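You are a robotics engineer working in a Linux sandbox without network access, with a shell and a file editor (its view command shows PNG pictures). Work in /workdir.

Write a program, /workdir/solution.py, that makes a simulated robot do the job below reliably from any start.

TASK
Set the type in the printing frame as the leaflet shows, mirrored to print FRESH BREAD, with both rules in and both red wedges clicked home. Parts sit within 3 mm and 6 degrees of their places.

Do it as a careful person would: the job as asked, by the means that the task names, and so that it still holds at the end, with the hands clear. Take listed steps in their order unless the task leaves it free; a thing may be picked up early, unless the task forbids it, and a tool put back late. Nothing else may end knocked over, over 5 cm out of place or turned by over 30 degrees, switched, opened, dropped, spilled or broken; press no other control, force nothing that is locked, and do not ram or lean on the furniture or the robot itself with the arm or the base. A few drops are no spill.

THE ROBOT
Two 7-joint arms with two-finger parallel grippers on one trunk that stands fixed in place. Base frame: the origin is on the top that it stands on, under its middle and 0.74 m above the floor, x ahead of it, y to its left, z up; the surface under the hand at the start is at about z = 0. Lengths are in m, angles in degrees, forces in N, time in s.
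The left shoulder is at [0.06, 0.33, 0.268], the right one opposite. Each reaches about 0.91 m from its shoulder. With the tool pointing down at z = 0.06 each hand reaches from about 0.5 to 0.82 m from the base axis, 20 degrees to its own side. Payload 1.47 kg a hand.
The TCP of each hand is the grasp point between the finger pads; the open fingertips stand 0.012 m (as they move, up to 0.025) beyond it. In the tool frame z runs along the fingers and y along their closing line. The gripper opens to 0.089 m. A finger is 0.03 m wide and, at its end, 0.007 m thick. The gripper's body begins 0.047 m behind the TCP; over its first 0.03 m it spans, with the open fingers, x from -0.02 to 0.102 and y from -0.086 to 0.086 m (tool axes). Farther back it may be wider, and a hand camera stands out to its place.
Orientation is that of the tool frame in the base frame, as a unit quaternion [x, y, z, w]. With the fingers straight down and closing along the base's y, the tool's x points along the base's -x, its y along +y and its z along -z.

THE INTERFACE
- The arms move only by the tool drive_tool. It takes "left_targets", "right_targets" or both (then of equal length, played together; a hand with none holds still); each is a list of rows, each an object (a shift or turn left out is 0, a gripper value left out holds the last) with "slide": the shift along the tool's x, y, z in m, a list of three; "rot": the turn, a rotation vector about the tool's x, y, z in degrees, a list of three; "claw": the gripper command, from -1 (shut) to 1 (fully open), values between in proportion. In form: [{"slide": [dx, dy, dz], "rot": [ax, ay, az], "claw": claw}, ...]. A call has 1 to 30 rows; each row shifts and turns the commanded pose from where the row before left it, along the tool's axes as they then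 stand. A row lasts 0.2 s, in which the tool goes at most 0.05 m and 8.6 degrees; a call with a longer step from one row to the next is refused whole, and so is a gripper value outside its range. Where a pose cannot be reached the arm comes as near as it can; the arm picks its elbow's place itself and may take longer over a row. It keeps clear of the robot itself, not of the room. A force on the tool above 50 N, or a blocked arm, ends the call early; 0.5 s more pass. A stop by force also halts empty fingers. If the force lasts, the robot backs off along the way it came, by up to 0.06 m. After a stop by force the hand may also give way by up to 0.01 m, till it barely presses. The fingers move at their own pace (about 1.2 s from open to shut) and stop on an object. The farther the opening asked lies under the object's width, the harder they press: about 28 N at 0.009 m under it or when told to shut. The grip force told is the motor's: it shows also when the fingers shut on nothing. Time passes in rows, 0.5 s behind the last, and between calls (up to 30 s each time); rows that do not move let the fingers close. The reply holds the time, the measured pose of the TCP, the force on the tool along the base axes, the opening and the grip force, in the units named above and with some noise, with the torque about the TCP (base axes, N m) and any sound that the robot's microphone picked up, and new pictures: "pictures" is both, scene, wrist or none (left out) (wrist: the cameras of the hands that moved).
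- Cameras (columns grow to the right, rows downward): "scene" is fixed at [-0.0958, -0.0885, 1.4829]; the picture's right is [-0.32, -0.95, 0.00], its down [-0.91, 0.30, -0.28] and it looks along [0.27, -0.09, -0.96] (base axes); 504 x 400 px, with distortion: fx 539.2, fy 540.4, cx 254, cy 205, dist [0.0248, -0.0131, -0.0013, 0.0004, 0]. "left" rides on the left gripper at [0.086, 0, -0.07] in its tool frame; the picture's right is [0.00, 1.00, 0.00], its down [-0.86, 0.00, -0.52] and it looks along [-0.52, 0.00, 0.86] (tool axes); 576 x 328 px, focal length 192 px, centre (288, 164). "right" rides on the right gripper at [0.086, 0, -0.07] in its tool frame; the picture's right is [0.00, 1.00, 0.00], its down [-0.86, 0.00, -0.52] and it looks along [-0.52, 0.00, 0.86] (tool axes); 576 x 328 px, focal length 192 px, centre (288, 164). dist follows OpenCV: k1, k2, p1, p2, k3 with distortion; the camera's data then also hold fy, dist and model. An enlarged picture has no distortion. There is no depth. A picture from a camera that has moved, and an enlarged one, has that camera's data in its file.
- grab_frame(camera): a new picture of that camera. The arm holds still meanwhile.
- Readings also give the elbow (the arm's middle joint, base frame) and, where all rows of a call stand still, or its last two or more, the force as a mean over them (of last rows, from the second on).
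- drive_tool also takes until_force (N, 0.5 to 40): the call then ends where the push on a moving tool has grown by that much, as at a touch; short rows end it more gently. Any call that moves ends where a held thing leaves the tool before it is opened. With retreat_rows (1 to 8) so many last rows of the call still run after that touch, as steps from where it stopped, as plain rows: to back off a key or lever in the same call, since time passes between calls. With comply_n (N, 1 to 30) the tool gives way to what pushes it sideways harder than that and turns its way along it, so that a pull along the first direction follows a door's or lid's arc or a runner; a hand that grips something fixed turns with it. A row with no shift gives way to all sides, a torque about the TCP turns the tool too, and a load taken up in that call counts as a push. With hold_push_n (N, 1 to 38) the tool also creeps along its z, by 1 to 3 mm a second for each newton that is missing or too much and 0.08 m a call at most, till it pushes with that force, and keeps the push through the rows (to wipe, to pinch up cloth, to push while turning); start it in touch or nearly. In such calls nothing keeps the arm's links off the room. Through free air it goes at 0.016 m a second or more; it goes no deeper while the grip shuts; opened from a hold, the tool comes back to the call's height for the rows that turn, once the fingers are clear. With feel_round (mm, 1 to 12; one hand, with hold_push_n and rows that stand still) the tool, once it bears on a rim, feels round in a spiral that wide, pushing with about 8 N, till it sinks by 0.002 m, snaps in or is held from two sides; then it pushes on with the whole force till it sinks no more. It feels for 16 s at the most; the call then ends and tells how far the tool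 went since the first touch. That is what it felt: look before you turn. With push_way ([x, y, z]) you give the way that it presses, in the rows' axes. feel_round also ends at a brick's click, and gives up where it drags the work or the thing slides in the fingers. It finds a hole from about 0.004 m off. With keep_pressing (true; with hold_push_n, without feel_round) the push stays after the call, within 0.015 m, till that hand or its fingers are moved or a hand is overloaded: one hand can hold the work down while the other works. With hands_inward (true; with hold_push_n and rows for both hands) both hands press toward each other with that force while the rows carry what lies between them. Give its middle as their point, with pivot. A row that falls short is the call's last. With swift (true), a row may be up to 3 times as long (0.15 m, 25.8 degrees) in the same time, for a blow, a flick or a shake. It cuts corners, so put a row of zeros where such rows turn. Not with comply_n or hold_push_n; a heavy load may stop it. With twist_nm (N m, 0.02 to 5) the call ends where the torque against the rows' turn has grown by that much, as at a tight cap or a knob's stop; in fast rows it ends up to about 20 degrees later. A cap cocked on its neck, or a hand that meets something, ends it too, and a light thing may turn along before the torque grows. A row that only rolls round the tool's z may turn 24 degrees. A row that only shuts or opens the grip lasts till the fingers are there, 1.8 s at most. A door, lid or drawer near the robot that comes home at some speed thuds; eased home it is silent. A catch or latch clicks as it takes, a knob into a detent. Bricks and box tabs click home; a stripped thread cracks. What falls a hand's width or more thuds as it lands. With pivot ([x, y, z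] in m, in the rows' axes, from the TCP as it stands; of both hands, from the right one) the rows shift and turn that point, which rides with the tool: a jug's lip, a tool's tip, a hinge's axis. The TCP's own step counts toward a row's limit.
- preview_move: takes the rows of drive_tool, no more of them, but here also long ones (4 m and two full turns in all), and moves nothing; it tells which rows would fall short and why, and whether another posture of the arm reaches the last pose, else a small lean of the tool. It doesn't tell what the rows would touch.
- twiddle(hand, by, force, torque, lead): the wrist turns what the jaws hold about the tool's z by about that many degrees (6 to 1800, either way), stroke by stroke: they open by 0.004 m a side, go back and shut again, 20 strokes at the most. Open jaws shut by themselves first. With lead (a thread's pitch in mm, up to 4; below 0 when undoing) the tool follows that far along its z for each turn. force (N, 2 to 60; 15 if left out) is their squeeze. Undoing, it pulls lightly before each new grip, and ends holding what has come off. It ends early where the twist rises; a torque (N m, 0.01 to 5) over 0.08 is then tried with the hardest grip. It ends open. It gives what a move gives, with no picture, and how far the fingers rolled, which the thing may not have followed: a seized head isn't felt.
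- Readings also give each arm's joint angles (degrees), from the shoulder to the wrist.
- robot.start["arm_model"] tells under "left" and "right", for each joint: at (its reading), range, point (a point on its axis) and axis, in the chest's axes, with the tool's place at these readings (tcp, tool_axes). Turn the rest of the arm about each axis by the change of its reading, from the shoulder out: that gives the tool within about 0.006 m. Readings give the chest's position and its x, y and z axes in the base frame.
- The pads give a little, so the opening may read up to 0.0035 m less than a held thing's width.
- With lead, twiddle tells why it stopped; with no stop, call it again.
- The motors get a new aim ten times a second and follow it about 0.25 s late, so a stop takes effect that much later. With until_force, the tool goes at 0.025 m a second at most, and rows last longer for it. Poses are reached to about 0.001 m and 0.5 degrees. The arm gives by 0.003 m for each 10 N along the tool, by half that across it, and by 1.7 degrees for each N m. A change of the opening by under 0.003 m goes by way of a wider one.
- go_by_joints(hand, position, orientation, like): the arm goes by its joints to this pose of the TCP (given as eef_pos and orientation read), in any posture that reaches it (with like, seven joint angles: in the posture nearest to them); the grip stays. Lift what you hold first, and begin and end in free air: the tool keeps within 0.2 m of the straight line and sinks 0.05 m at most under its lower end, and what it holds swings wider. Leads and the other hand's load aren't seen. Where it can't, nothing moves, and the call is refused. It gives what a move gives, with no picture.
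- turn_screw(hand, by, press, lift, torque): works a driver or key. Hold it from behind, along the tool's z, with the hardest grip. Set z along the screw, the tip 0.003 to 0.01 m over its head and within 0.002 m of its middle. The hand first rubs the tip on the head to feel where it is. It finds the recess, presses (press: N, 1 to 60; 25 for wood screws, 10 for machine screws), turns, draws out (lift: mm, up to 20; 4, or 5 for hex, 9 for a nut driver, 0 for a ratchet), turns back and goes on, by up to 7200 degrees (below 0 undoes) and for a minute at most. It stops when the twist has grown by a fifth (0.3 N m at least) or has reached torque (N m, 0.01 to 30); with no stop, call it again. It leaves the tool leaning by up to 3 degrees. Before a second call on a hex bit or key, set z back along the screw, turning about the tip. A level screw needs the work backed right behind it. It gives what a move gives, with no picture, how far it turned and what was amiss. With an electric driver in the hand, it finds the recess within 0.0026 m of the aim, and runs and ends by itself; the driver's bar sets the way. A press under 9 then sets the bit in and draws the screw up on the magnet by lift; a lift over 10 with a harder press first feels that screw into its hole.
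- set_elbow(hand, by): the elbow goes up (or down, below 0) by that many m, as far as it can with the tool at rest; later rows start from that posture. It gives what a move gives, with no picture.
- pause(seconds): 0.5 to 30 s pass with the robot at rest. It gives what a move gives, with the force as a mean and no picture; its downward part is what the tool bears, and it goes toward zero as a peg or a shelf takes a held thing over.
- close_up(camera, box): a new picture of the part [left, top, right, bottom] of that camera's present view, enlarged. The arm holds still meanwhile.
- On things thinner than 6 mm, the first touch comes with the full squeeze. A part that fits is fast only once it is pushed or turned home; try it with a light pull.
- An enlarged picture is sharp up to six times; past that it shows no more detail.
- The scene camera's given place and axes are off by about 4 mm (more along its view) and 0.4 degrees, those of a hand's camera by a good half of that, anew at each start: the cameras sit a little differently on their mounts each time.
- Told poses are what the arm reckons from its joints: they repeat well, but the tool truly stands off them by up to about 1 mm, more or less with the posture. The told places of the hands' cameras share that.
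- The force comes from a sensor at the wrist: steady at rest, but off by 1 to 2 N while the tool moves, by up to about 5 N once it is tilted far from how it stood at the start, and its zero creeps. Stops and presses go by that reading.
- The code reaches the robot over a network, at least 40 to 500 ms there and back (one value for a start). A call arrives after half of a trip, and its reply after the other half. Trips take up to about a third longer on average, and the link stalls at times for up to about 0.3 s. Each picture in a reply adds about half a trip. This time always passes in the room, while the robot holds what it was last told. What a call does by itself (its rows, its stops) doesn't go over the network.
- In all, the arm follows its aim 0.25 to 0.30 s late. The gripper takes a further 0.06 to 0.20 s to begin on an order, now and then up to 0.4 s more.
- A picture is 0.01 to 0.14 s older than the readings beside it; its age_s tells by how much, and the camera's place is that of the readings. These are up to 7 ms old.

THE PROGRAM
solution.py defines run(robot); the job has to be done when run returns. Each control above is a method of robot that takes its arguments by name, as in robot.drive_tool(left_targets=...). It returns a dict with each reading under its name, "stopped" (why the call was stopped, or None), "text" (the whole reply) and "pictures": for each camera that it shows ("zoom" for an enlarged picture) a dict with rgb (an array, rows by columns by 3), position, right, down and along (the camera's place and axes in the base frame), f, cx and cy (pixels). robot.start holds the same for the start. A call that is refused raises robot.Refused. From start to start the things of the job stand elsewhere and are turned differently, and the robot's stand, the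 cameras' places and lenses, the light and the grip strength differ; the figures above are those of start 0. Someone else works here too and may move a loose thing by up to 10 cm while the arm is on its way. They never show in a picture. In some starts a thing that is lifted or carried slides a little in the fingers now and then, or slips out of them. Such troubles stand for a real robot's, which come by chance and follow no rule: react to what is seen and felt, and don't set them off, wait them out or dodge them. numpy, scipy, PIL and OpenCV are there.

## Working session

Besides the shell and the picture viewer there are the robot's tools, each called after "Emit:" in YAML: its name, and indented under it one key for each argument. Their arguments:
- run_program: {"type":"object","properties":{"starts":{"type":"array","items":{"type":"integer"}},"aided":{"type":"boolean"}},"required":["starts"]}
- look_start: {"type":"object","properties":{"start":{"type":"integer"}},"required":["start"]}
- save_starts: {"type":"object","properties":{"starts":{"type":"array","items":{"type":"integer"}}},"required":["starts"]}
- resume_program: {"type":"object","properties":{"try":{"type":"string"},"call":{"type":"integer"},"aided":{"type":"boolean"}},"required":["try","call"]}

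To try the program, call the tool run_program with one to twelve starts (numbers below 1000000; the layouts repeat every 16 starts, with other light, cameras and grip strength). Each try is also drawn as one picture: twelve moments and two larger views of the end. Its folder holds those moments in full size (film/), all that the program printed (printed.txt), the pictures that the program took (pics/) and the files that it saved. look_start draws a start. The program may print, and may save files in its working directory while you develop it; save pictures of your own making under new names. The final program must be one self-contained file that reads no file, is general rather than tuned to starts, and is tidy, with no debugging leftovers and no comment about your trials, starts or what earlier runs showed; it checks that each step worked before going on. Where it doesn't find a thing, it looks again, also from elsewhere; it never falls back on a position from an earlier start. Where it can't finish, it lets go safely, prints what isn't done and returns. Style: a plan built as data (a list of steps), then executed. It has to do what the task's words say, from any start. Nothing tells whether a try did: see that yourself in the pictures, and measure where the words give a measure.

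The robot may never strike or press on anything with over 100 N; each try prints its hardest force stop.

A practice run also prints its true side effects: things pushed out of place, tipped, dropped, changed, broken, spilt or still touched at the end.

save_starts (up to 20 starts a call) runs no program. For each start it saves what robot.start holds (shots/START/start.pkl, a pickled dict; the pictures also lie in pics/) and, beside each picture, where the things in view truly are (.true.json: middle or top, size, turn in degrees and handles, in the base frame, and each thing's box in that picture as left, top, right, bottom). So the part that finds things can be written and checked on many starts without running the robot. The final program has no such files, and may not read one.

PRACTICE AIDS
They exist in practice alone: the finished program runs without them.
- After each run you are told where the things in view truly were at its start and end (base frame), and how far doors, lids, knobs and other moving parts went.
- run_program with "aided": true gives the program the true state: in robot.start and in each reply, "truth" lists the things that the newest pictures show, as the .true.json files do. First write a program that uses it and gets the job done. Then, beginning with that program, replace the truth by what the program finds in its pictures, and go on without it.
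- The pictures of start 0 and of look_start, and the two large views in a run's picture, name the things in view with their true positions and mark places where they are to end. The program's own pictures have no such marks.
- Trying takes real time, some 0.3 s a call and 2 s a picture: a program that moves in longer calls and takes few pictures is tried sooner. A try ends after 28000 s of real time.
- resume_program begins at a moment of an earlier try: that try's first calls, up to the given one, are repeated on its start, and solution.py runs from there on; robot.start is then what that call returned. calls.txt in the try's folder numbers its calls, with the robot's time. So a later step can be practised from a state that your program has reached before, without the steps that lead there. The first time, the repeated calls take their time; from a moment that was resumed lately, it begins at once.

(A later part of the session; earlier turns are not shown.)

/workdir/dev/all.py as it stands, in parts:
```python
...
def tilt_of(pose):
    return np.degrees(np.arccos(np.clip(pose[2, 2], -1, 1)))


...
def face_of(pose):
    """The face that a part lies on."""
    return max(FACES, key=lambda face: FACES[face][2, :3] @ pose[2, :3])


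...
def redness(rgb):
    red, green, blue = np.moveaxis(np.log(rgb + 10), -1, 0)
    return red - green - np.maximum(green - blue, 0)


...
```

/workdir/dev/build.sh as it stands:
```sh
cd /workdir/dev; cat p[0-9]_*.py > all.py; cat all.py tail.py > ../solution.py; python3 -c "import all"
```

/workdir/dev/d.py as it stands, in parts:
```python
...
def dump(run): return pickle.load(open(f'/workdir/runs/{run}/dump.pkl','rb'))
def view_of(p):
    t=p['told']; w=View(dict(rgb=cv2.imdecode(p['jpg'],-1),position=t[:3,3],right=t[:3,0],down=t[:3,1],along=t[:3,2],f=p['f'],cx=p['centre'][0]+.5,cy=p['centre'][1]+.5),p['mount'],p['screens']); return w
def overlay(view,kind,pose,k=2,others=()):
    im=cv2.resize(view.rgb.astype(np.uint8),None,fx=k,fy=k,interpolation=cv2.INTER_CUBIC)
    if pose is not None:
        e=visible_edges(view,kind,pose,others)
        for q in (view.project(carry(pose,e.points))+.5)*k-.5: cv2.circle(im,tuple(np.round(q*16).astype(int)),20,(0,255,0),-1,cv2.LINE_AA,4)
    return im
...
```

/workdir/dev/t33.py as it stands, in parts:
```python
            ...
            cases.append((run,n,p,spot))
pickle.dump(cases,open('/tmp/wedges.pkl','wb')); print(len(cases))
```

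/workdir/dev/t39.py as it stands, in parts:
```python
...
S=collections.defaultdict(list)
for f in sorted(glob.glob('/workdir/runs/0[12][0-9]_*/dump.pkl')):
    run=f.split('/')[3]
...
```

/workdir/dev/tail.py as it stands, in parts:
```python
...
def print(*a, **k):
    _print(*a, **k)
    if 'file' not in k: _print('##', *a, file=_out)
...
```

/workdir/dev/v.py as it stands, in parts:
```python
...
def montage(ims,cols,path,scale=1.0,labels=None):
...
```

```bash
cd /workdir/runs/027_start162; ls ..| tail -3; grep -v "identify.*None" log.txt | grep -v "settle\|drive .*until_force': [68]\|sight_frame\|unreach" | sed "s/Hold(kind=//; s/slant=0, depth=0.007, slide=0.0//; s/'size.*'yaw'/yaw/; s/'name': //" | awk '!(/^TRUTH/ && / 0.02\]/)' | cut -c1-210 | sed -n 10,220p
```

```text
025_start171
025_start175
027_start162
    straighten right [-3.9, -46.8, -36.1, 135.8, -32.3, 72.5, 27.9] -> [-80.0, -38.0, 18.8, 137.6, 15.2, 64.7, -13.3] 2.4s None
> pick (Move(0.8 left 'A', face='foot', turn=180, pitch=0, ) <0.2910 0.0762 0.0008 y-3.5 t5.2> <0.2836 -0.1771 0.0080 y-90.0 t0.0>)) t=454 cpu=3 sw [19, 19]
  < identify (left, type, [0.29 0.08 0.  ]) -> Part(A <0.2907 0.0738 0.0044 y-3.4 t0.3>)
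DROP the A in the near row lean 0 <0.3406 -0.1998 0.0410 y22.7 t0.0> frame-local [ 1.   29.69 40.99]
TRUTH {'letter a block', 'centre': [0.339, -0.2, 0.043], yaw: 23.0, 'tilt': 0, 'foot_top_z': [0.031, 0.055]}
## Trouble with the A in the near row: the A slipped out of the fingers.
    straighten left [-95.5, -42.4, 30.1, 136.6, 25.5, 68.1, -21.8] -> [-79.7, -37.8, 19.2, 137.3, 15.1, 64.4, -12.8] 1.3s None
> find_parts ([ 0.34 -0.2   0.08]) t=487 cpu=3 sw [19, 19]
  < identify (right, type, [ 0.33 -0.2   0.01]) -> Part(A <0.3405 -0.2001 0.0310 y22.9 t0.5>)
> examine (type, [ 0.24 -0.2   0.01]) t=491 cpu=4 sw [19, 57]
> pick (Move(0.3 left 'A', face='foot', turn=180, pitch=0, ) <0.3405 -0.2001 0.0310 y22.9 t0.0> <0.2836 -0.1771 0.0080 y-90.0 t0.0>)) t=496 cpu=4 sw [19, 18]
  < identify (left, type, [ 0.34 -0.2   0.03]) -> Part(A <0.3400 -0.1991 0.0321 y22.7 t0.3>)
DROP the A in the near row lean 0 <0.2940 -0.2094 0.0410 y136.7 t0.0> frame-local [ 10.58 -16.97  40.99]
TRUTH {'letter a block', 'centre': [0.295, -0.212, 0.043], yaw: 136.0, 'tilt': 0, 'foot_top_z': [0.031, 0.055]}
## Trouble with the A in the near row: the A slipped out of the fingers.
    straighten left [-163.7, 60.3, 136.1, 134.0, -47.1, 84.6, 41.0] -> [-79.5, -37.9, 18.7, 137.5, 14.9, 64.5, -13.0] 4.2s None
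> find_parts ([ 0.29 -0.21  0.08]) t=543 cpu=4 sw [19, 18]
> examine (type, [ 0.23 -0.2   0.01]) t=548 cpu=5 sw [19, 52]
    fallen A [24, 25, 26, 27] 0.474 right side <0.2322 -0.2002 0.0034 y1.9 t3.0> | right side 0.474 t3, left side 0.468 t2, left side 0.457 t4, right side 0.453 t2, near end 0.441 t2, left side 0.441 t1, left s
  < identify (left, type, [ 0.29 -0.2   0.01]) -> Part(A <0.2953 -0.2106 0.0318 y135.2 t0.4>)
> examine (type, [ 0.23 -0.2   0.01]) t=591 cpu=13 sw [58, 11]
> pick (Move(0.4 right 'A', face='foot', turn=0, pitch=0, ) <0.2953 -0.2106 0.0318 y135.2 t0.0> <0.2836 -0.1771 0.0080 y-90.0 t0.0>)) t=601 cpu=13 sw [21, 11]
  < identify (right, type, [ 0.3  -0.21  0.03]) -> Part(A <0.2959 -0.2113 0.0314 y135.6 t0.3>)
DROP the A in the near row lean 50 <0.3382 -0.2269 0.0530 y141.9 t50.0> frame-local [28.03 27.27 40.99]
TRUTH {'letter a block', 'centre': [0.335, -0.227, 0.043], yaw: 139.0, 'tilt': 0, 'foot_top_z': [0.031, 0.055]}
## Trouble with the A in the near row: the A slipped out of the fingers.
> find_parts ([ 0.36 -0.24  0.1 ]) t=626 cpu=14 sw [21, 18]
  < identify (right, type, [ 0.32 -0.23  0.01]) -> Part(A <0.3356 -0.2265 0.0310 y138.8 t0.3>)
> examine (type, [ 0.32 -0.42  0.  ]) t=631 cpu=14 sw [21, 23]
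> examine (type, [ 0.28 -0.42  0.  ]) t=631 cpu=14 sw [21, 23]
> examine (type, [ 0.24 -0.2   0.01]) t=631 cpu=14 sw [21, 23]
> pick (Move(0.3 right 'A', face='foot', turn=0, pitch=0, ) <0.3356 -0.2265 0.0310 y138.8 t0.0> <0.2836 -0.1771 0.0080 y-90.0 t0.0>)) t=631 cpu=14 sw [21, 23]
  < identify (right, type, [ 0.34 -0.23  0.03]) -> Part(A <0.3356 -0.2268 0.0316 y138.8 t0.2>)
> insert (right, the A in the near row) t=643 cpu=14 sw [21, 36]
TRUTH {'letter a block', 'centre': [0.283, -0.178, 0.051], yaw: -90.0, 'tilt': 0, 'foot_top_z': [0.039, 0.063]}
    fit sight_load A pic 37 [ 0.21  0.   -0.19] [-0.08  0.14 -0.41] sup 0.70
TRUTH {'letter a block', 'centre': [0.284, -0.178, 0.051], yaw: -90.0, 'tilt': 0, 'foot_top_z': [0.04, 0.063]}
    drive 4 {'until_force': 5} <0.2839 -0.1770 0.0475 y-89.7 t179.5> F [-1.5, -0.2, -1.0] w 0.036  
    drive 7 {'until_force': 4} <0.2839 -0.1767 0.0450 y-89.7 t179.5> F [-0.6, -1.0, 0.6] w 0.036 row 5 (right hand): TOUCH 
  < insert  -> Part(A <0.2842 -0.1770 0.0084 y-90.1 t0.4>)
    fit shows_seated A pic 40 [-0.6   0.16 -0.03] [-0.27  0.43  0.13] sup 1.00
  < sits_well (right, the A in the near row) -> True
> set_part (the D in the near row) t=664 cpu=16 sw [21, 17]
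> find_parts (None) t=664 cpu=16 sw [21, 17]
> pick (Move(1.1 left 'D', face='foot', turn=0, pitch=0, ) <0.1902 0.1538 0.0023 y128.7 t0.0> <0.2836 -0.1447 0.0080 y-90.0 t0.0>)) t=670 cpu=16 sw [21, 6]
  < identify (left, type, [0.19 0.15 0.  ]) -> Part(D <0.1912 0.1532 0.0045 y127.9 t0.3>)
DROP the D in the near row lean 0 <0.3575 -0.1714 0.0408 y-170.1 t0.0> frame-local [-27.44  46.57  40.85]
TRUTH {'letter d block', 'centre': [0.375, -0.168, 0.03], yaw: -180.0, 'tilt': 19, 'foot_top_z': [0.014, 0.047]}
## Trouble with the D in the near row: the D slipped out of the fingers.
> find_parts ([ 0.36 -0.17  0.08]) t=696 cpu=16 sw [34, 6]
  < identify (right, type, [ 0.38 -0.17  0.01]) -> Part(D <0.3723 -0.1671 0.0197 y179.9 t18.9>)
> examine (type, [ 0.23 -0.2   0.01]) t=710 cpu=17 sw [12, 35]
> pick (Move(2.5 right 'D', face='foot', turn=0, pitch=0, ) <0.3723 -0.1671 0.0197 y179.9 t18.9> <0.2836 -0.1447 0.0080 y-90.0 t0.0>)) t=710 cpu=17 sw [12, 35]
    sketch D [46] {'height': 0.0005} 0.772 foot <0.3729 -0.1668 0.0198 y179.2 t18.8>
DROP the D in the near row lean 0 <0.2856 -0.2132 0.0408 y-116.3 t0.0> frame-local [ 14.38 -25.3   40.85]
TRUTH {'letter d block', 'centre': [0.28, -0.217, 0.043], yaw: -113.0, 'tilt': 0, 'foot_top_z': [0.031, 0.055]}
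## Trouble with the D in the near row: the D slipped out of the fingers.
> find_parts ([ 0.29 -0.21  0.08]) t=733 cpu=17 sw [12, 27]
  < identify (right, type, [ 0.27 -0.22  0.01]) -> Part(D <0.2805 -0.2164 0.0310 y-113.2 t0.1>)
> pick (Move(0.2 right 'D', face='foot', turn=0, pitch=0, ) <0.2805 -0.2164 0.0310 y-113.2 t0.0> <0.2836 -0.1447 0.0080 y-90.0 t0.0>)) t=738 cpu=18 sw [12, 35]
  < identify (right, type, [ 0.28 -0.22  0.03]) -> Part(D <0.2805 -0.2162 0.0316 y-113.2 t0.2>)
DROP the D in the near row lean 50 <0.3555 -0.1507 0.0528 y-42.6 t50.0> frame-local [-48.12  44.55  40.85]
## Trouble with the D in the near row: the D slipped out of the fingers.
> find_parts ([ 0.36 -0.18  0.1 ]) t=769 cpu=19 sw [12, 0]
  < identify (right, type, [ 0.46 -0.18  0.  ]) -> Part(D <0.4580 -0.1808 0.0005 y-24.4 t1.2>)
> examine (type, [ 0.24 -0.2   0.01]) t=775 cpu=19 sw [12, 42]
> pick (Move(0.6 left 'D', face='foot', turn=180, pitch=0, ) <0.4580 -0.1808 0.0005 y-24.4 t0.0> <0.2836 -0.1447 0.0080 y-90.0 t0.0>)) t=780 cpu=19 sw [12, 0]
  < identify (left, type, [ 0.46 -0.18  0.  ]) -> Part(D <0.4566 -0.1804 -0.0000 y-24.4 t0.3>)
> insert (left, the D in the near row) t=799 cpu=20 sw [29, 0]
TRUTH {'letter d block', 'centre': [0.284, -0.144, 0.051], yaw: -90.0, 'tilt': 1, 'foot_top_z': [0.039, 0.063]}
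    fit sight_load D pic 59 [-1.22  0.05 -0.32] [ 0.14 -0.07  0.17] sup 0.73
    drive 4 {'until_force': 5} <0.2830 -0.1452 0.0484 y89.9 t179.9> F [-0.3, 0.2, 0.1] w 0.036  
    drive 7 {'until_force': 4} <0.2829 -0.1459 0.0454 y89.9 t179.9> F [-0.3, 0.0, 0.7] w 0.036 row 6 (left hand): TOUCH 
  < insert  -> Part(D <0.2829 -0.1457 0.0087 y-89.9 t0.1>)
    fit shows_seated D pic 62 [0.32 0.44 0.25] [-0.16 -0.55 -0.22] sup 1.00
  < sits_well (left, the D in the near row) -> True
> set_part (the wedge in the far row) t=817 cpu=21 sw [49, 0]
> find_parts (None) t=817 cpu=21 sw [49, 0]
> pick (Move(1.9 right 'wedge', face='foot', turn=0, pitch=0, ) <0.2374 -0.3629 0.0010 y93.3 t0.0> <0.3376 -0.1227 0.0080 y-90.0 t0.0>)) t=825 cpu=21 sw [4, 0]
  < identify (right, wedge, [ 0.24 -0.36  0.  ]) -> Part(wedge <0.2365 -0.3645 0.0003 y93.7 t0.2>)
DROP the wedge in the far row lean 50 <0.3232 -0.1532 0.0522 y-100.4 t50.0> frame-local [-45.62  12.33  40.19]
TRUTH {'locking wedge', 'centre': [0.315, -0.15, 0.039], yaw: 89.0, 'tilt': 41, 'foot_top_z': [0.019, 0.058]}
## Trouble with the wedge in the far row: the wedge slipped out of the fingers.
    straighten right [31.5, -74.3, -45.0, 132.4, -57.8, 98.8, 50.3] -> [-79.7, -37.9, 18.4, 138.0, 15.5, 64.1, -13.7] 3.1s None
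> find_parts ([ 0.35 -0.15  0.1 ]) t=861 cpu=22 sw [4, 18]
> examine (wedge, [ 0.32 -0.15  0.01]) t=867 cpu=22 sw [4, 65]
    fallen wedge [68, 69, 70, 71] 0.830 left side <0.3210 -0.1481 0.0300 y88.6 t31.4> | left side 0.830 t31, foot 0.818 t31, foot 0.818 t31, left side 0.805 t29, left side 0.798 t2, left side 0.779 t3, foot 0.7
> examine (type, [0.34 0.02 0.  ]) t=902 cpu=27 sw [14, 50]
> examine (type, [ 0.24 -0.2   0.01]) t=902 cpu=27 sw [14, 50]
> examine (type, [0.3  0.02 0.  ]) t=902 cpu=27 sw [14, 50]
> pick (Move(4.2 left 'wedge', face='left side', turn=90, pitch=-24, ) <0.3158 -0.1381 0.0389 y88.6 t92.1> <0.3004 -0.0300 0.0100 y-0.0 t90.0>)) t=925 cpu=41 sw [14, 19]
    sketch wedge [72] {'height': 0.0005} 0.818 left side <0.3216 -0.1481 0.0301 y88.3 t31.3>
> put_down (left, <0.3004 -0.0300 0.0100 y-0.0 t90.0>) t=941 cpu=41 sw [38, 19]
    drive 14 {'until_force': 4} <0.2893 -0.0404 0.0410 y90.3 t155.6> F [-0.3, -0.1, 0.7] w 0.0203 row 12 (left hand): TOUCH 
> find_parts (None) t=953 cpu=41 sw [56, 19]
> pick (Move(7.9 left 'wedge', face='foot', turn=180, pitch=12, ) <0.0803 0.0922 0.0002 y-159.5 t0.0> <0.3376 -0.1227 0.0080 y-90.0 t0.0>)) t=953 cpu=41 sw [56, 19]
  < identify (left, wedge, [0.08 0.09 0.  ]) -> Part(wedge <0.0792 0.0926 0.0011 y20.2 t0.1>)
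DROP the wedge in the far row lean 0 <0.3023 -0.1461 0.0402 y-21.3 t0.0> frame-local [-52.78  -8.63  40.19]
TRUTH {'locking wedge', 'centre': [0.31, -0.126, 0.032], yaw: 172.0, 'tilt': 49, 'foot_top_z': [0.017, 0.048]}
## Trouble with the wedge in the far row: the wedge slipped out of the fingers.
> find_parts ([ 0.29 -0.14  0.09]) t=981 cpu=42 sw [4, 19]
> examine (wedge, [ 0.31 -0.12  0.01]) t=986 cpu=43 sw [11, 19]
    fallen wedge [78, 79, 80, 81] 0.884 left side <0.3084 -0.1252 0.0222 y-2.0 t25.6> | left side 0.884 t26, left side 0.879 t32, top 0.828 t12, top 0.828 t12, left side 0.818 t3, left side 0.813 t2, top 0.803 
> pick (Move(9.4 left 'wedge', face='left side', turn=0, pitch=-30, ) <0.3221 -0.1255 0.0267 y-2.0 t64.5> <0.2300 -0.0300 0.0000 y-0.0 t0.0>)) t=1020 cpu=48 sw [27, 20]
    sketch wedge [82] {'height': 0.0005} 0.880 left side <0.3080 -0.1245 0.0222 y1.8 t26.2>
> put_down (left, <0.2300 -0.0300 0.0000 y-0.0 t0.0>) t=1038 cpu=48 sw [1, 20]
    drive 14 {'until_force': 4} <0.2519 -0.0308 0.0287 y0.3 t120.4> F [0.2, 1.4, 0.5] w 0.0365 row 11 (left hand): TOUCH 
> find_parts (None) t=1048 cpu=48 sw [8, 20]
> pick (Move(0.2 left 'wedge', face='foot', turn=180, pitch=0, ) <0.2300 -0.0300 0.0000 y-0.0 t0.0> <0.3376 -0.1227 0.0080 y-90.0 t0.0>)) t=1048 cpu=49 sw [8, 20]
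  < identify (left, wedge, [ 0.23 -0.03  0.  ]) -> Part(wedge <0.2252 -0.0306 -0.0006 y179.1 t1.5>)
> insert (left, the wedge in the far row) t=1064 cpu=49 sw [57, 20]
TRUTH {'locking wedge', 'centre': [0.337, -0.12, 0.05], yaw: 50.0, 'tilt': 90, 'foot_top_z': [0.04, 0.06]}
    fit sight_load wedge pic 84 [-2.46  0.14 -1.24] [-0.17 -1.55 -0.01] sup 1.00
TRUTH {'locking wedge', 'centre': [0.337, -0.12, 0.05], yaw: 52.0, 'tilt': 90, 'foot_top_z': [0.04, 0.06]}
    drive 3 {'hold_push_n': 8, 'feel_round': 2.5} <0.3371 -0.1187 0.0541 y89.2 t177.6> F [-0.9, 0.3, 1.8] w 0.036 row 3 (left hand): it sank and bears again, or is held from two sides ['the left tool went since
    drive 7 {'until_force': 4} <0.3372 -0.1185 0.0542 y89.2 t177.6> F [-0.6, 0.2, 1.4] w 0.036 row 3 (left hand): TOUCH 
    drive 21 {'until_force': 20} <0.3370 -0.1226 0.0454 y88.7 t178.6> F [-1.0, 0.0, 2.0] w 0.036 row 21 (left hand): TOUCH 
    drive 21 {'until_force': 35} <0.3371 -0.1259 0.0441 y88.9 t178.9> F [-1.7, 0.9, 2.6] w 0.036 row 20 (left hand): TOUCH 
    drive 8 {'until_force': 5} <0.3369 -0.1259 0.0509 y88.9 t179.1> F [-0.6, -0.3, 0.3] w 0.036  
## Trouble with the wedge in the far row: the wedge does not click home.
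> put_down (left, <0.4400 -0.1200 0.0000 y-0.0 t0.0>) t=1101 cpu=49 sw [52, 20]
    drive 15 {'until_force': 4} <0.4379 -0.1200 0.0363 y-179.8 t178.4> F [-0.8, -0.5, 1.2] w 0.036 row 15 (left hand): TOUCH 
> find_parts ([ 0.44 -0.12  0.  ]) t=1114 cpu=49 sw [31, 20]
TRUTH {'letter h block', 'centre': [0.337, -0.151, 0.023], yaw: 84.0, 'tilt': 90, 'foot_top_z': [0.008, 0.038]}
> examine (wedge, [ 0.45 -0.12  0.  ]) t=1125 cpu=49 sw [11, 95]
    fallen wedge [87, 88, 89, 90] 0.987 left side <0.4408 -0.1190 -0.0003 y-179.9 t1.3> | left side 0.988 t5, left side 0.987 t1, left side 0.975 t4, left side 0.975 t2, foot 0.962 t10, foot 0.962 t10, foot 0.9
> pick (Move(0.7 right 'wedge', face='left side', turn=270, pitch=0, ) <0.4304 -0.1190 0.0097 y-179.9 t90.0> <0.4204 0.0300 0.0100 y-0.0 t90.0>)) t=1159 cpu=69 sw [23, 124]
    sketch wedge [91] {'height': 0.0005} 0.993 left side <0.4408 -0.1207 -0.0001 y-179.6 t1.0>
> put_down (right, <0.4204 0.0300 0.0100 y-0.0 t90.0>) t=1194 cpu=69 sw [23, 101]
    drive 15 {'until_force': 4} <0.4103 0.0307 0.0377 y-90.0 t179.8> F [-0.6, -0.4, 0.6] w 0.0208 row 14 (right hand): TOUCH 
    straighten right [-159.4, 64.4, 135.3, 133.8, -50.5, 88.7, 44.2] -> [-80.5, -38.5, 19.2, 138.1, 15.6, 64.3, -13.3] 4.2s None
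> find_parts (None) t=1220 cpu=69 sw [23, 19]
> pick (Move(12.5 left 'wedge', face='left side', turn=0, pitch=-30, ) <0.4204 0.0300 0.0100 y-0.0 t90.0> <0.4100 0.0300 0.0000 y45.0 t0.0>)) t=1220 cpu=69 sw [23, 19]
    sketch wedge [92] {'height': 0.0005} 0.989 left side <0.4100 0.0317 0.0000 y-0.2 t1.0>
> put_down (left, <0.4100 0.0300 0.0000 y45.0 t0.0>) t=1238 cpu=70 sw [5, 19]
    drive 15 {'until_force': 4} <0.4257 0.0456 0.0250 y44.7 t119.9> F [-1.0, 1.5, 1.4] w 0.036 row 14 (left hand): TOUCH 
> find_parts (None) t=1250 cpu=70 sw [14, 19]
> pick (Move(0.1 right 'wedge', face='foot', turn=0, pitch=0, ) <0.4100 0.0300 0.0000 y-135.0 t0.0> <0.3376 -0.1227 0.0080 y-90.0 t0.0>)) t=1256 cpu=70 sw [12, 19]
  < identify (right, wedge, [0.41 0.03 0.  ]) -> Part(wedge <0.4121 0.0314 0.0002 y44.7 t0.0>)
> insert (right, the wedge in the far row) t=1271 cpu=70 sw [12, 56]
TRUTH {'locking wedge', 'centre': [0.338, -0.123, 0.051], yaw: 90.0, 'tilt': 0, 'foot_top_z': [0.04, 0.061]}
    fit sight_load wedge pic 94 [ 1.01  0.55 -1.28] [0.03 0.64 0.05] sup 0.94
    drive 7 {'until_force': 4} <0.3371 -0.1163 0.0459 y-90.0 t179.3> F [0.7, -3.4, -1.1] w 0.036 row 5 (right hand): TOUCH ['heard: snap']
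  < insert  -> Part(wedge <0.3378 -0.1243 0.0066 y-89.9 t0.2>)
TRUTH {'locking wedge', 'centre': [0.337, -0.124, 0.019], yaw: 90.0, 'tilt': 0, 'foot_top_z': [0.008, 0.029]}
    fit shows_seated wedge pic 97 [-1.12 -0.63  0.88] [-0.12 -0.08  0.07] sup 1.00
  < sits_well (right, the wedge in the far row) -> True
> set_part (the wedge in the near row) t=1288 cpu=70 sw [12, 104]
    straighten right [-159.2, 64.4, 135.6, 133.6, -50.4, 88.9, 44.1] -> [-80.7, -38.4, 19.5, 137.5, 15.5, 64.9, -13.5] 3.6s None
> find_parts (None) t=1298 cpu=70 sw [12, 20]
> pick (Move(12.5 left 'wedge', face='left side', turn=0, pitch=-30, ) <0.3004 -0.0300 0.0100 y-0.0 t90.0> <0.2300 -0.0300 0.0000 y-0.0 t0.0>)) t=1298 cpu=71 sw [12, 20]
    sketch wedge [98] {'height': 0.0005} 0.960 left side <0.2941 -0.0287 0.0001 y0.1 t2.1>
> put_down (left, <0.2300 -0.0300 0.0000 y-0.0 t0.0>) t=1315 cpu=71 sw [69, 20]
    drive 15 {'until_force': 4} <0.2516 -0.0311 0.0290 y-0.2 t120.8> F [-0.1, 1.8, 1.1] w 0.036 row 12 (left hand): TOUCH 
    straighten left [-165.6, 59.3, 137.1, 134.4, -45.9, 83.5, 40.2] -> [-79.8, -38.8, 18.7, 137.9, 15.7, 64.5, -13.7] 3.5s None
> find_parts (None) t=1339 cpu=71 sw [19, 20]
> pick (Move(0.2 left 'wedge', face='foot', turn=180, pitch=0, ) <0.2300 -0.0300 0.0000 y-0.0 t0.0> <0.2836 -0.1183 0.0080 y-90.0 t0.0>)) t=1339 cpu=71 sw [19, 20]
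  < identify (left, wedge, [ 0.23 -0.03  0.  ]) -> Part(wedge <0.2343 -0.0275 0.0020 y0.1 t1.7>)
DROP the wedge in the near row lean 0 <0.2975 -0.1466 0.0402 y-92.3 t0.0> frame-local [-52.21 -13.44  40.19]
TRUTH {'letter h block', 'centre': [0.337, -0.151, 0.023], yaw: 66.0, 'tilt': 90, 'foot_top_z': [0.008, 0.038]}
TRUTH {'locking wedge', 'centre': [0.301, -0.135, 0.039], yaw: -139.0, 'tilt': 66, 'foot_top_z': [0.02, 0.057]}
## Trouble with the wedge in the near row: the wedge slipped out of the fingers.
    straighten left [-100.1, -44.3, 32.5, 136.8, 28.5, 69.5, -24.9] -> [-80.3, -38.1, 19.3, 137.9, 15.4, 64.3, -13.5] 1.3s None
> find_parts ([ 0.3  -0.14  0.08]) t=1372 cpu=71 sw [19, 20]
> examine (wedge, [ 0.32 -0.13  0.01]) t=1381 cpu=72 sw [63, 20]
    fallen wedge [103, 104, 105, 106] 0.798 top <0.3357 -0.1230 0.0144 y91.9 t4.4> | top 0.798 t4, top 0.798 t4, foot 0.736 t9, foot 0.736 t9, top 0.723 t13, top 0.723 t13, left side 0.710 t27
> examine (wedge, [ 0.32 -0.13  0.01]) t=1406 cpu=77 sw [24, 54]
    fallen wedge [107, 108, 109, 110] 0.778 top <0.3357 -0.1232 0.0149 y92.0 t4.2> | top 0.778 t4, top 0.778 t4, foot 0.729 t9, foot 0.729 t9, left side 0.712 t20, top 0.709 t15, top 0.709 t15
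> examine (wedge, [ 0.32 -0.13  0.01]) t=1452 cpu=84 sw [0, 61]
    fallen wedge [117, 118, 119, 120] 0.804 top <0.3358 -0.1232 0.0144 y91.5 t3.3> | top 0.804 t3, top 0.804 t3, foot 0.741 t9, foot 0.741 t9, top 0.728 t13, top 0.728 t13, left side 0.720 t24
> examine (type, [0.33 0.02 0.  ]) t=1486 cpu=89 sw [15, 54]
> examine (type, [0.29 0.02 0.  ]) t=1486 cpu=89 sw [15, 54]
> examine (wedge, [ 0.32 -0.13  0.01]) t=1486 cpu=89 sw [15, 54]
    fallen wedge [121, 122, 123, 124] 0.801 top <0.3357 -0.1231 0.0146 y91.9 t3.8> | top 0.801 t4, top 0.801 t4, foot 0.739 t10, foot 0.739 t10, left side 0.728 t24, top 0.722 t12, top 0.722 t12
  < identify (right, type, [ 0.46 -0.22  0.  ]) -> Part(rule <0.4762 -0.1986 0.0027 y59.4 t0.4>)
> examine (wedge, [ 0.32 -0.13  0.01]) t=1530 cpu=96 sw [28, 51]
    straighten left [-2.1, -48.8, -37.0, 136.2, -34.2, 73.2, 29.9] -> [-80.6, -38.6, 18.9, 137.8, 15.9, 64.8, -13.9] 2.5s None
    fallen wedge [133, 134, 135, 136] 0.771 top <0.3358 -0.1234 0.0148 y92.5 t2.9> | top 0.771 t3, top 0.771 t3, foot 0.736 t13, foot 0.736 t13, left side 0.712 t13, top 0.708 t11, top 0.708 t11
> examine (wedge, [ 0.32 -0.13  0.01]) t=1569 cpu=101 sw [19, 56]
    fallen wedge [137, 138, 139, 140] 0.781 top <0.3358 -0.1236 0.0143 y91.9 t2.4> | top 0.781 t2, top 0.781 t2, foot 0.749 t8, foot 0.749 t8, top 0.732 t11, top 0.732 t11, foot 0.715 t3
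  < identify (left, type, [0.16 0.22 0.  ]) -> Part(O <0.1621 0.2195 0.0016 y-96.2 t0.7>)
  < identify (left, type, [0.23 0.07 0.  ]) -> Part(K <0.2258 0.0689 0.0011 y-94.7 t6.4>)
> examine (wedge, [ 0.32 -0.13  0.01]) t=1632 cpu=110 sw [32, 22]
    fallen wedge [163, 164, 165, 166] 0.796 top <0.3360 -0.1234 0.0143 y91.5 t3.0> | top 0.796 t3, top 0.796 t3, foot 0.741 t8, foot 0.741 t8, top 0.731 t11, top 0.731 t11, left side 0.715 t24
> examine (type, [0.57 0.44 0.  ]) t=1662 cpu=115 sw [17, 59]
  < identify (left, type, [0.16 0.22 0.  ]) -> Part(O <0.1601 0.2165 0.0014 y-96.1 t0.5>)
> examine (type, [0.61 0.55 0.  ]) t=1675 cpu=116 sw [2, 24]
> examine (type, [0.57 0.71 0.  ]) t=1675 cpu=116 sw [2, 24]
> examine (type, [0.54 0.5  0.  ]) t=1681 cpu=117 sw [15, 24]
> examine (type, [0.58 0.57 0.  ]) t=1681 cpu=117 sw [15, 24]
Traceback (most recent call last):
  File "solution.py", line 1984, in run
    job.set_part(place)
    ~~~~~~~~~~~~^^^^^^^
  File "solution.py", line 1827, in g
    r = f(self, *a, **k)
  File "solution.py", line 1728, in set_part
    self.find_parts(spot)
    ~~~~~~~~~~~~~~~^^^^^^
  File "solution.py", line 1827, in g
    r = f(self, *a, **k)
  File "solution.py", line 1433, in find_parts
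    cells = self.scan(arm, cells, wary=aside > 0 or near is not None)
  File "solution.py", line 1400, in scan
    view = arm.enlarge(np.r_[lows[best], lows[best] + span], table.tall())
  File "solution.py", line 1947, in _enl4
    if _LAST[0] and self.reply['clock'] > _LAST[0][0] + CAP: raise Stuck()
                                                             ^^^^^^^^^^^^^
<run_path>.Stuck
```

```bash
cd /workdir/dev; sh build.sh; python3 - <<'E'
from d import *
D=dump('027_start162')
ns=[68,69,70,71,78,79,80,81,83,84,103,104,105,106,87,88]
v.montage([overlay(view_of(D['pics'][n]),None,None) for n in ns],4,'/tmp/a.png',0.34,ns)
E
grep -c "fallen wedge" ../runs/*/log.txt | grep -v ":0"
```

```text
../runs/018_start18/log.txt:2
../runs/021_start107/log.txt:1
../runs/021_start108/log.txt:1
../runs/021_start110/log.txt:2
../runs/021_start111/log.txt:1
../runs/022_start114/log.txt:1
../runs/023_start133/log.txt:1
../runs/024_start144/log.txt:2
../runs/025_start171/log.txt:2
../runs/027_start162/log.txt:10
```

View /tmp/a.png

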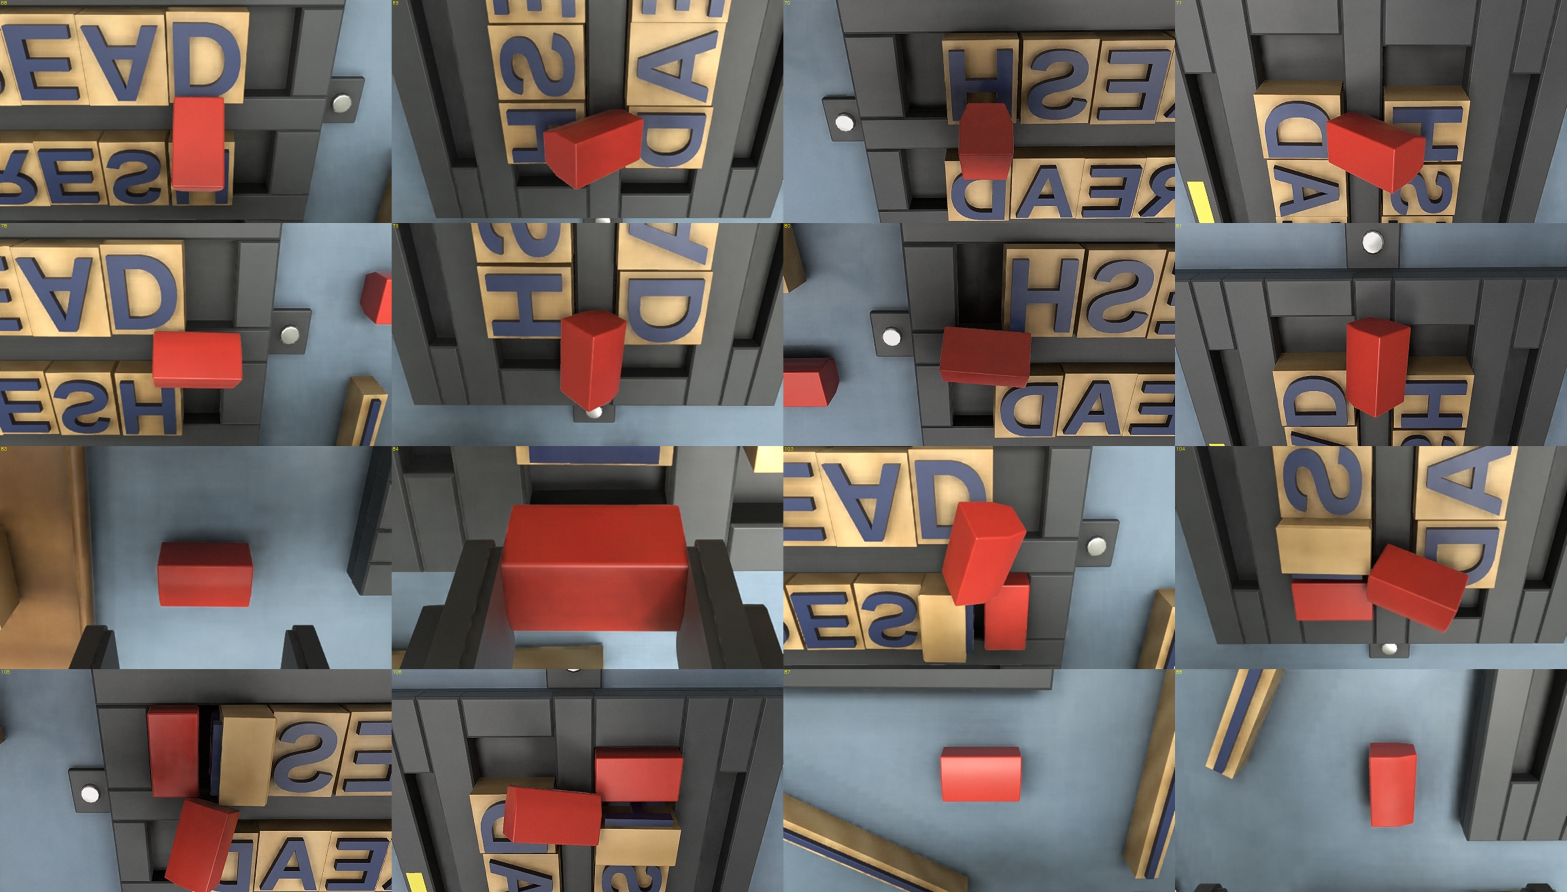

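```bash
cd /workdir/dev; cat > t52.py <<'E'
from d import *
import all as A, glob, time
cases=[]
for f in sorted(glob.glob('/workdir/runs/0[12][0-9]_*/dump.pkl')):
    run=f.split('/')[3]
    if run<'018': continue
    D=dump(run)
    for x in D['fits']:
        if x[0]=='fallen' and x[1]=='wedge':
            cases.append((run,x[2],[view_of(D['pics'][n]) for n in x[2]],x[3],x[4],x[5],[(k,p) for k,_,_,p in D['set']]))
pickle.dump(cases,open('/tmp/wedges.pkl','wb'))
ims=[];ns=[]
for c in cases[:16]:
    print(c[0],c[1],face_of(c[4]),'%.3f'%c[5],'t%.0f'%tilt_of(c[4]))
    w=c[2][0]; r=redness(w.rgb)
    ims+= [overlay(w,None,None), np.repeat(cv2.resize((np.clip(r/1.0,0,1)*255).astype(np.uint8),None,fx=2,fy=2)[...,None],3,2)]; ns+=[c[1][0]]*2
v.montage(ims,6,'/tmp/a.png',0.23,ns)
E
python3 t52.py
```

```text
018_start18 [148, 149, 150, 151] left side 0.958 t90
018_start18 [155, 156, 157, 158] left side 0.967 t92
021_start107 [138, 139, 140] left side 0.983 t90
021_start108 [149, 150, 151] foot 0.987 t0
021_start110 [127, 128, 129, 130] foot 0.989 t0
021_start110 [190, 191, 192, 193] foot 0.983 t0
021_start111 [213, 214, 215, 216] left side 0.990 t89
022_start114 [113, 114, 115, 116] foot 0.989 t1
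023_start133 [172, 173, 174] foot 0.988 t2
024_start144 [123, 124, 125, 126] foot 0.990 t0
024_start144 [130, 131, 132, 133] foot 0.991 t0
025_start171 [134, 135, 136] foot 0.975 t0
025_start171 [203, 204, 205, 206] foot 0.974 t2
027_start162 [68, 69, 70, 71] left side 0.830 t92
027_start162 [78, 79, 80, 81] left side 0.884 t64
027_start162 [87, 88, 89, 90] left side 0.987 t89
```

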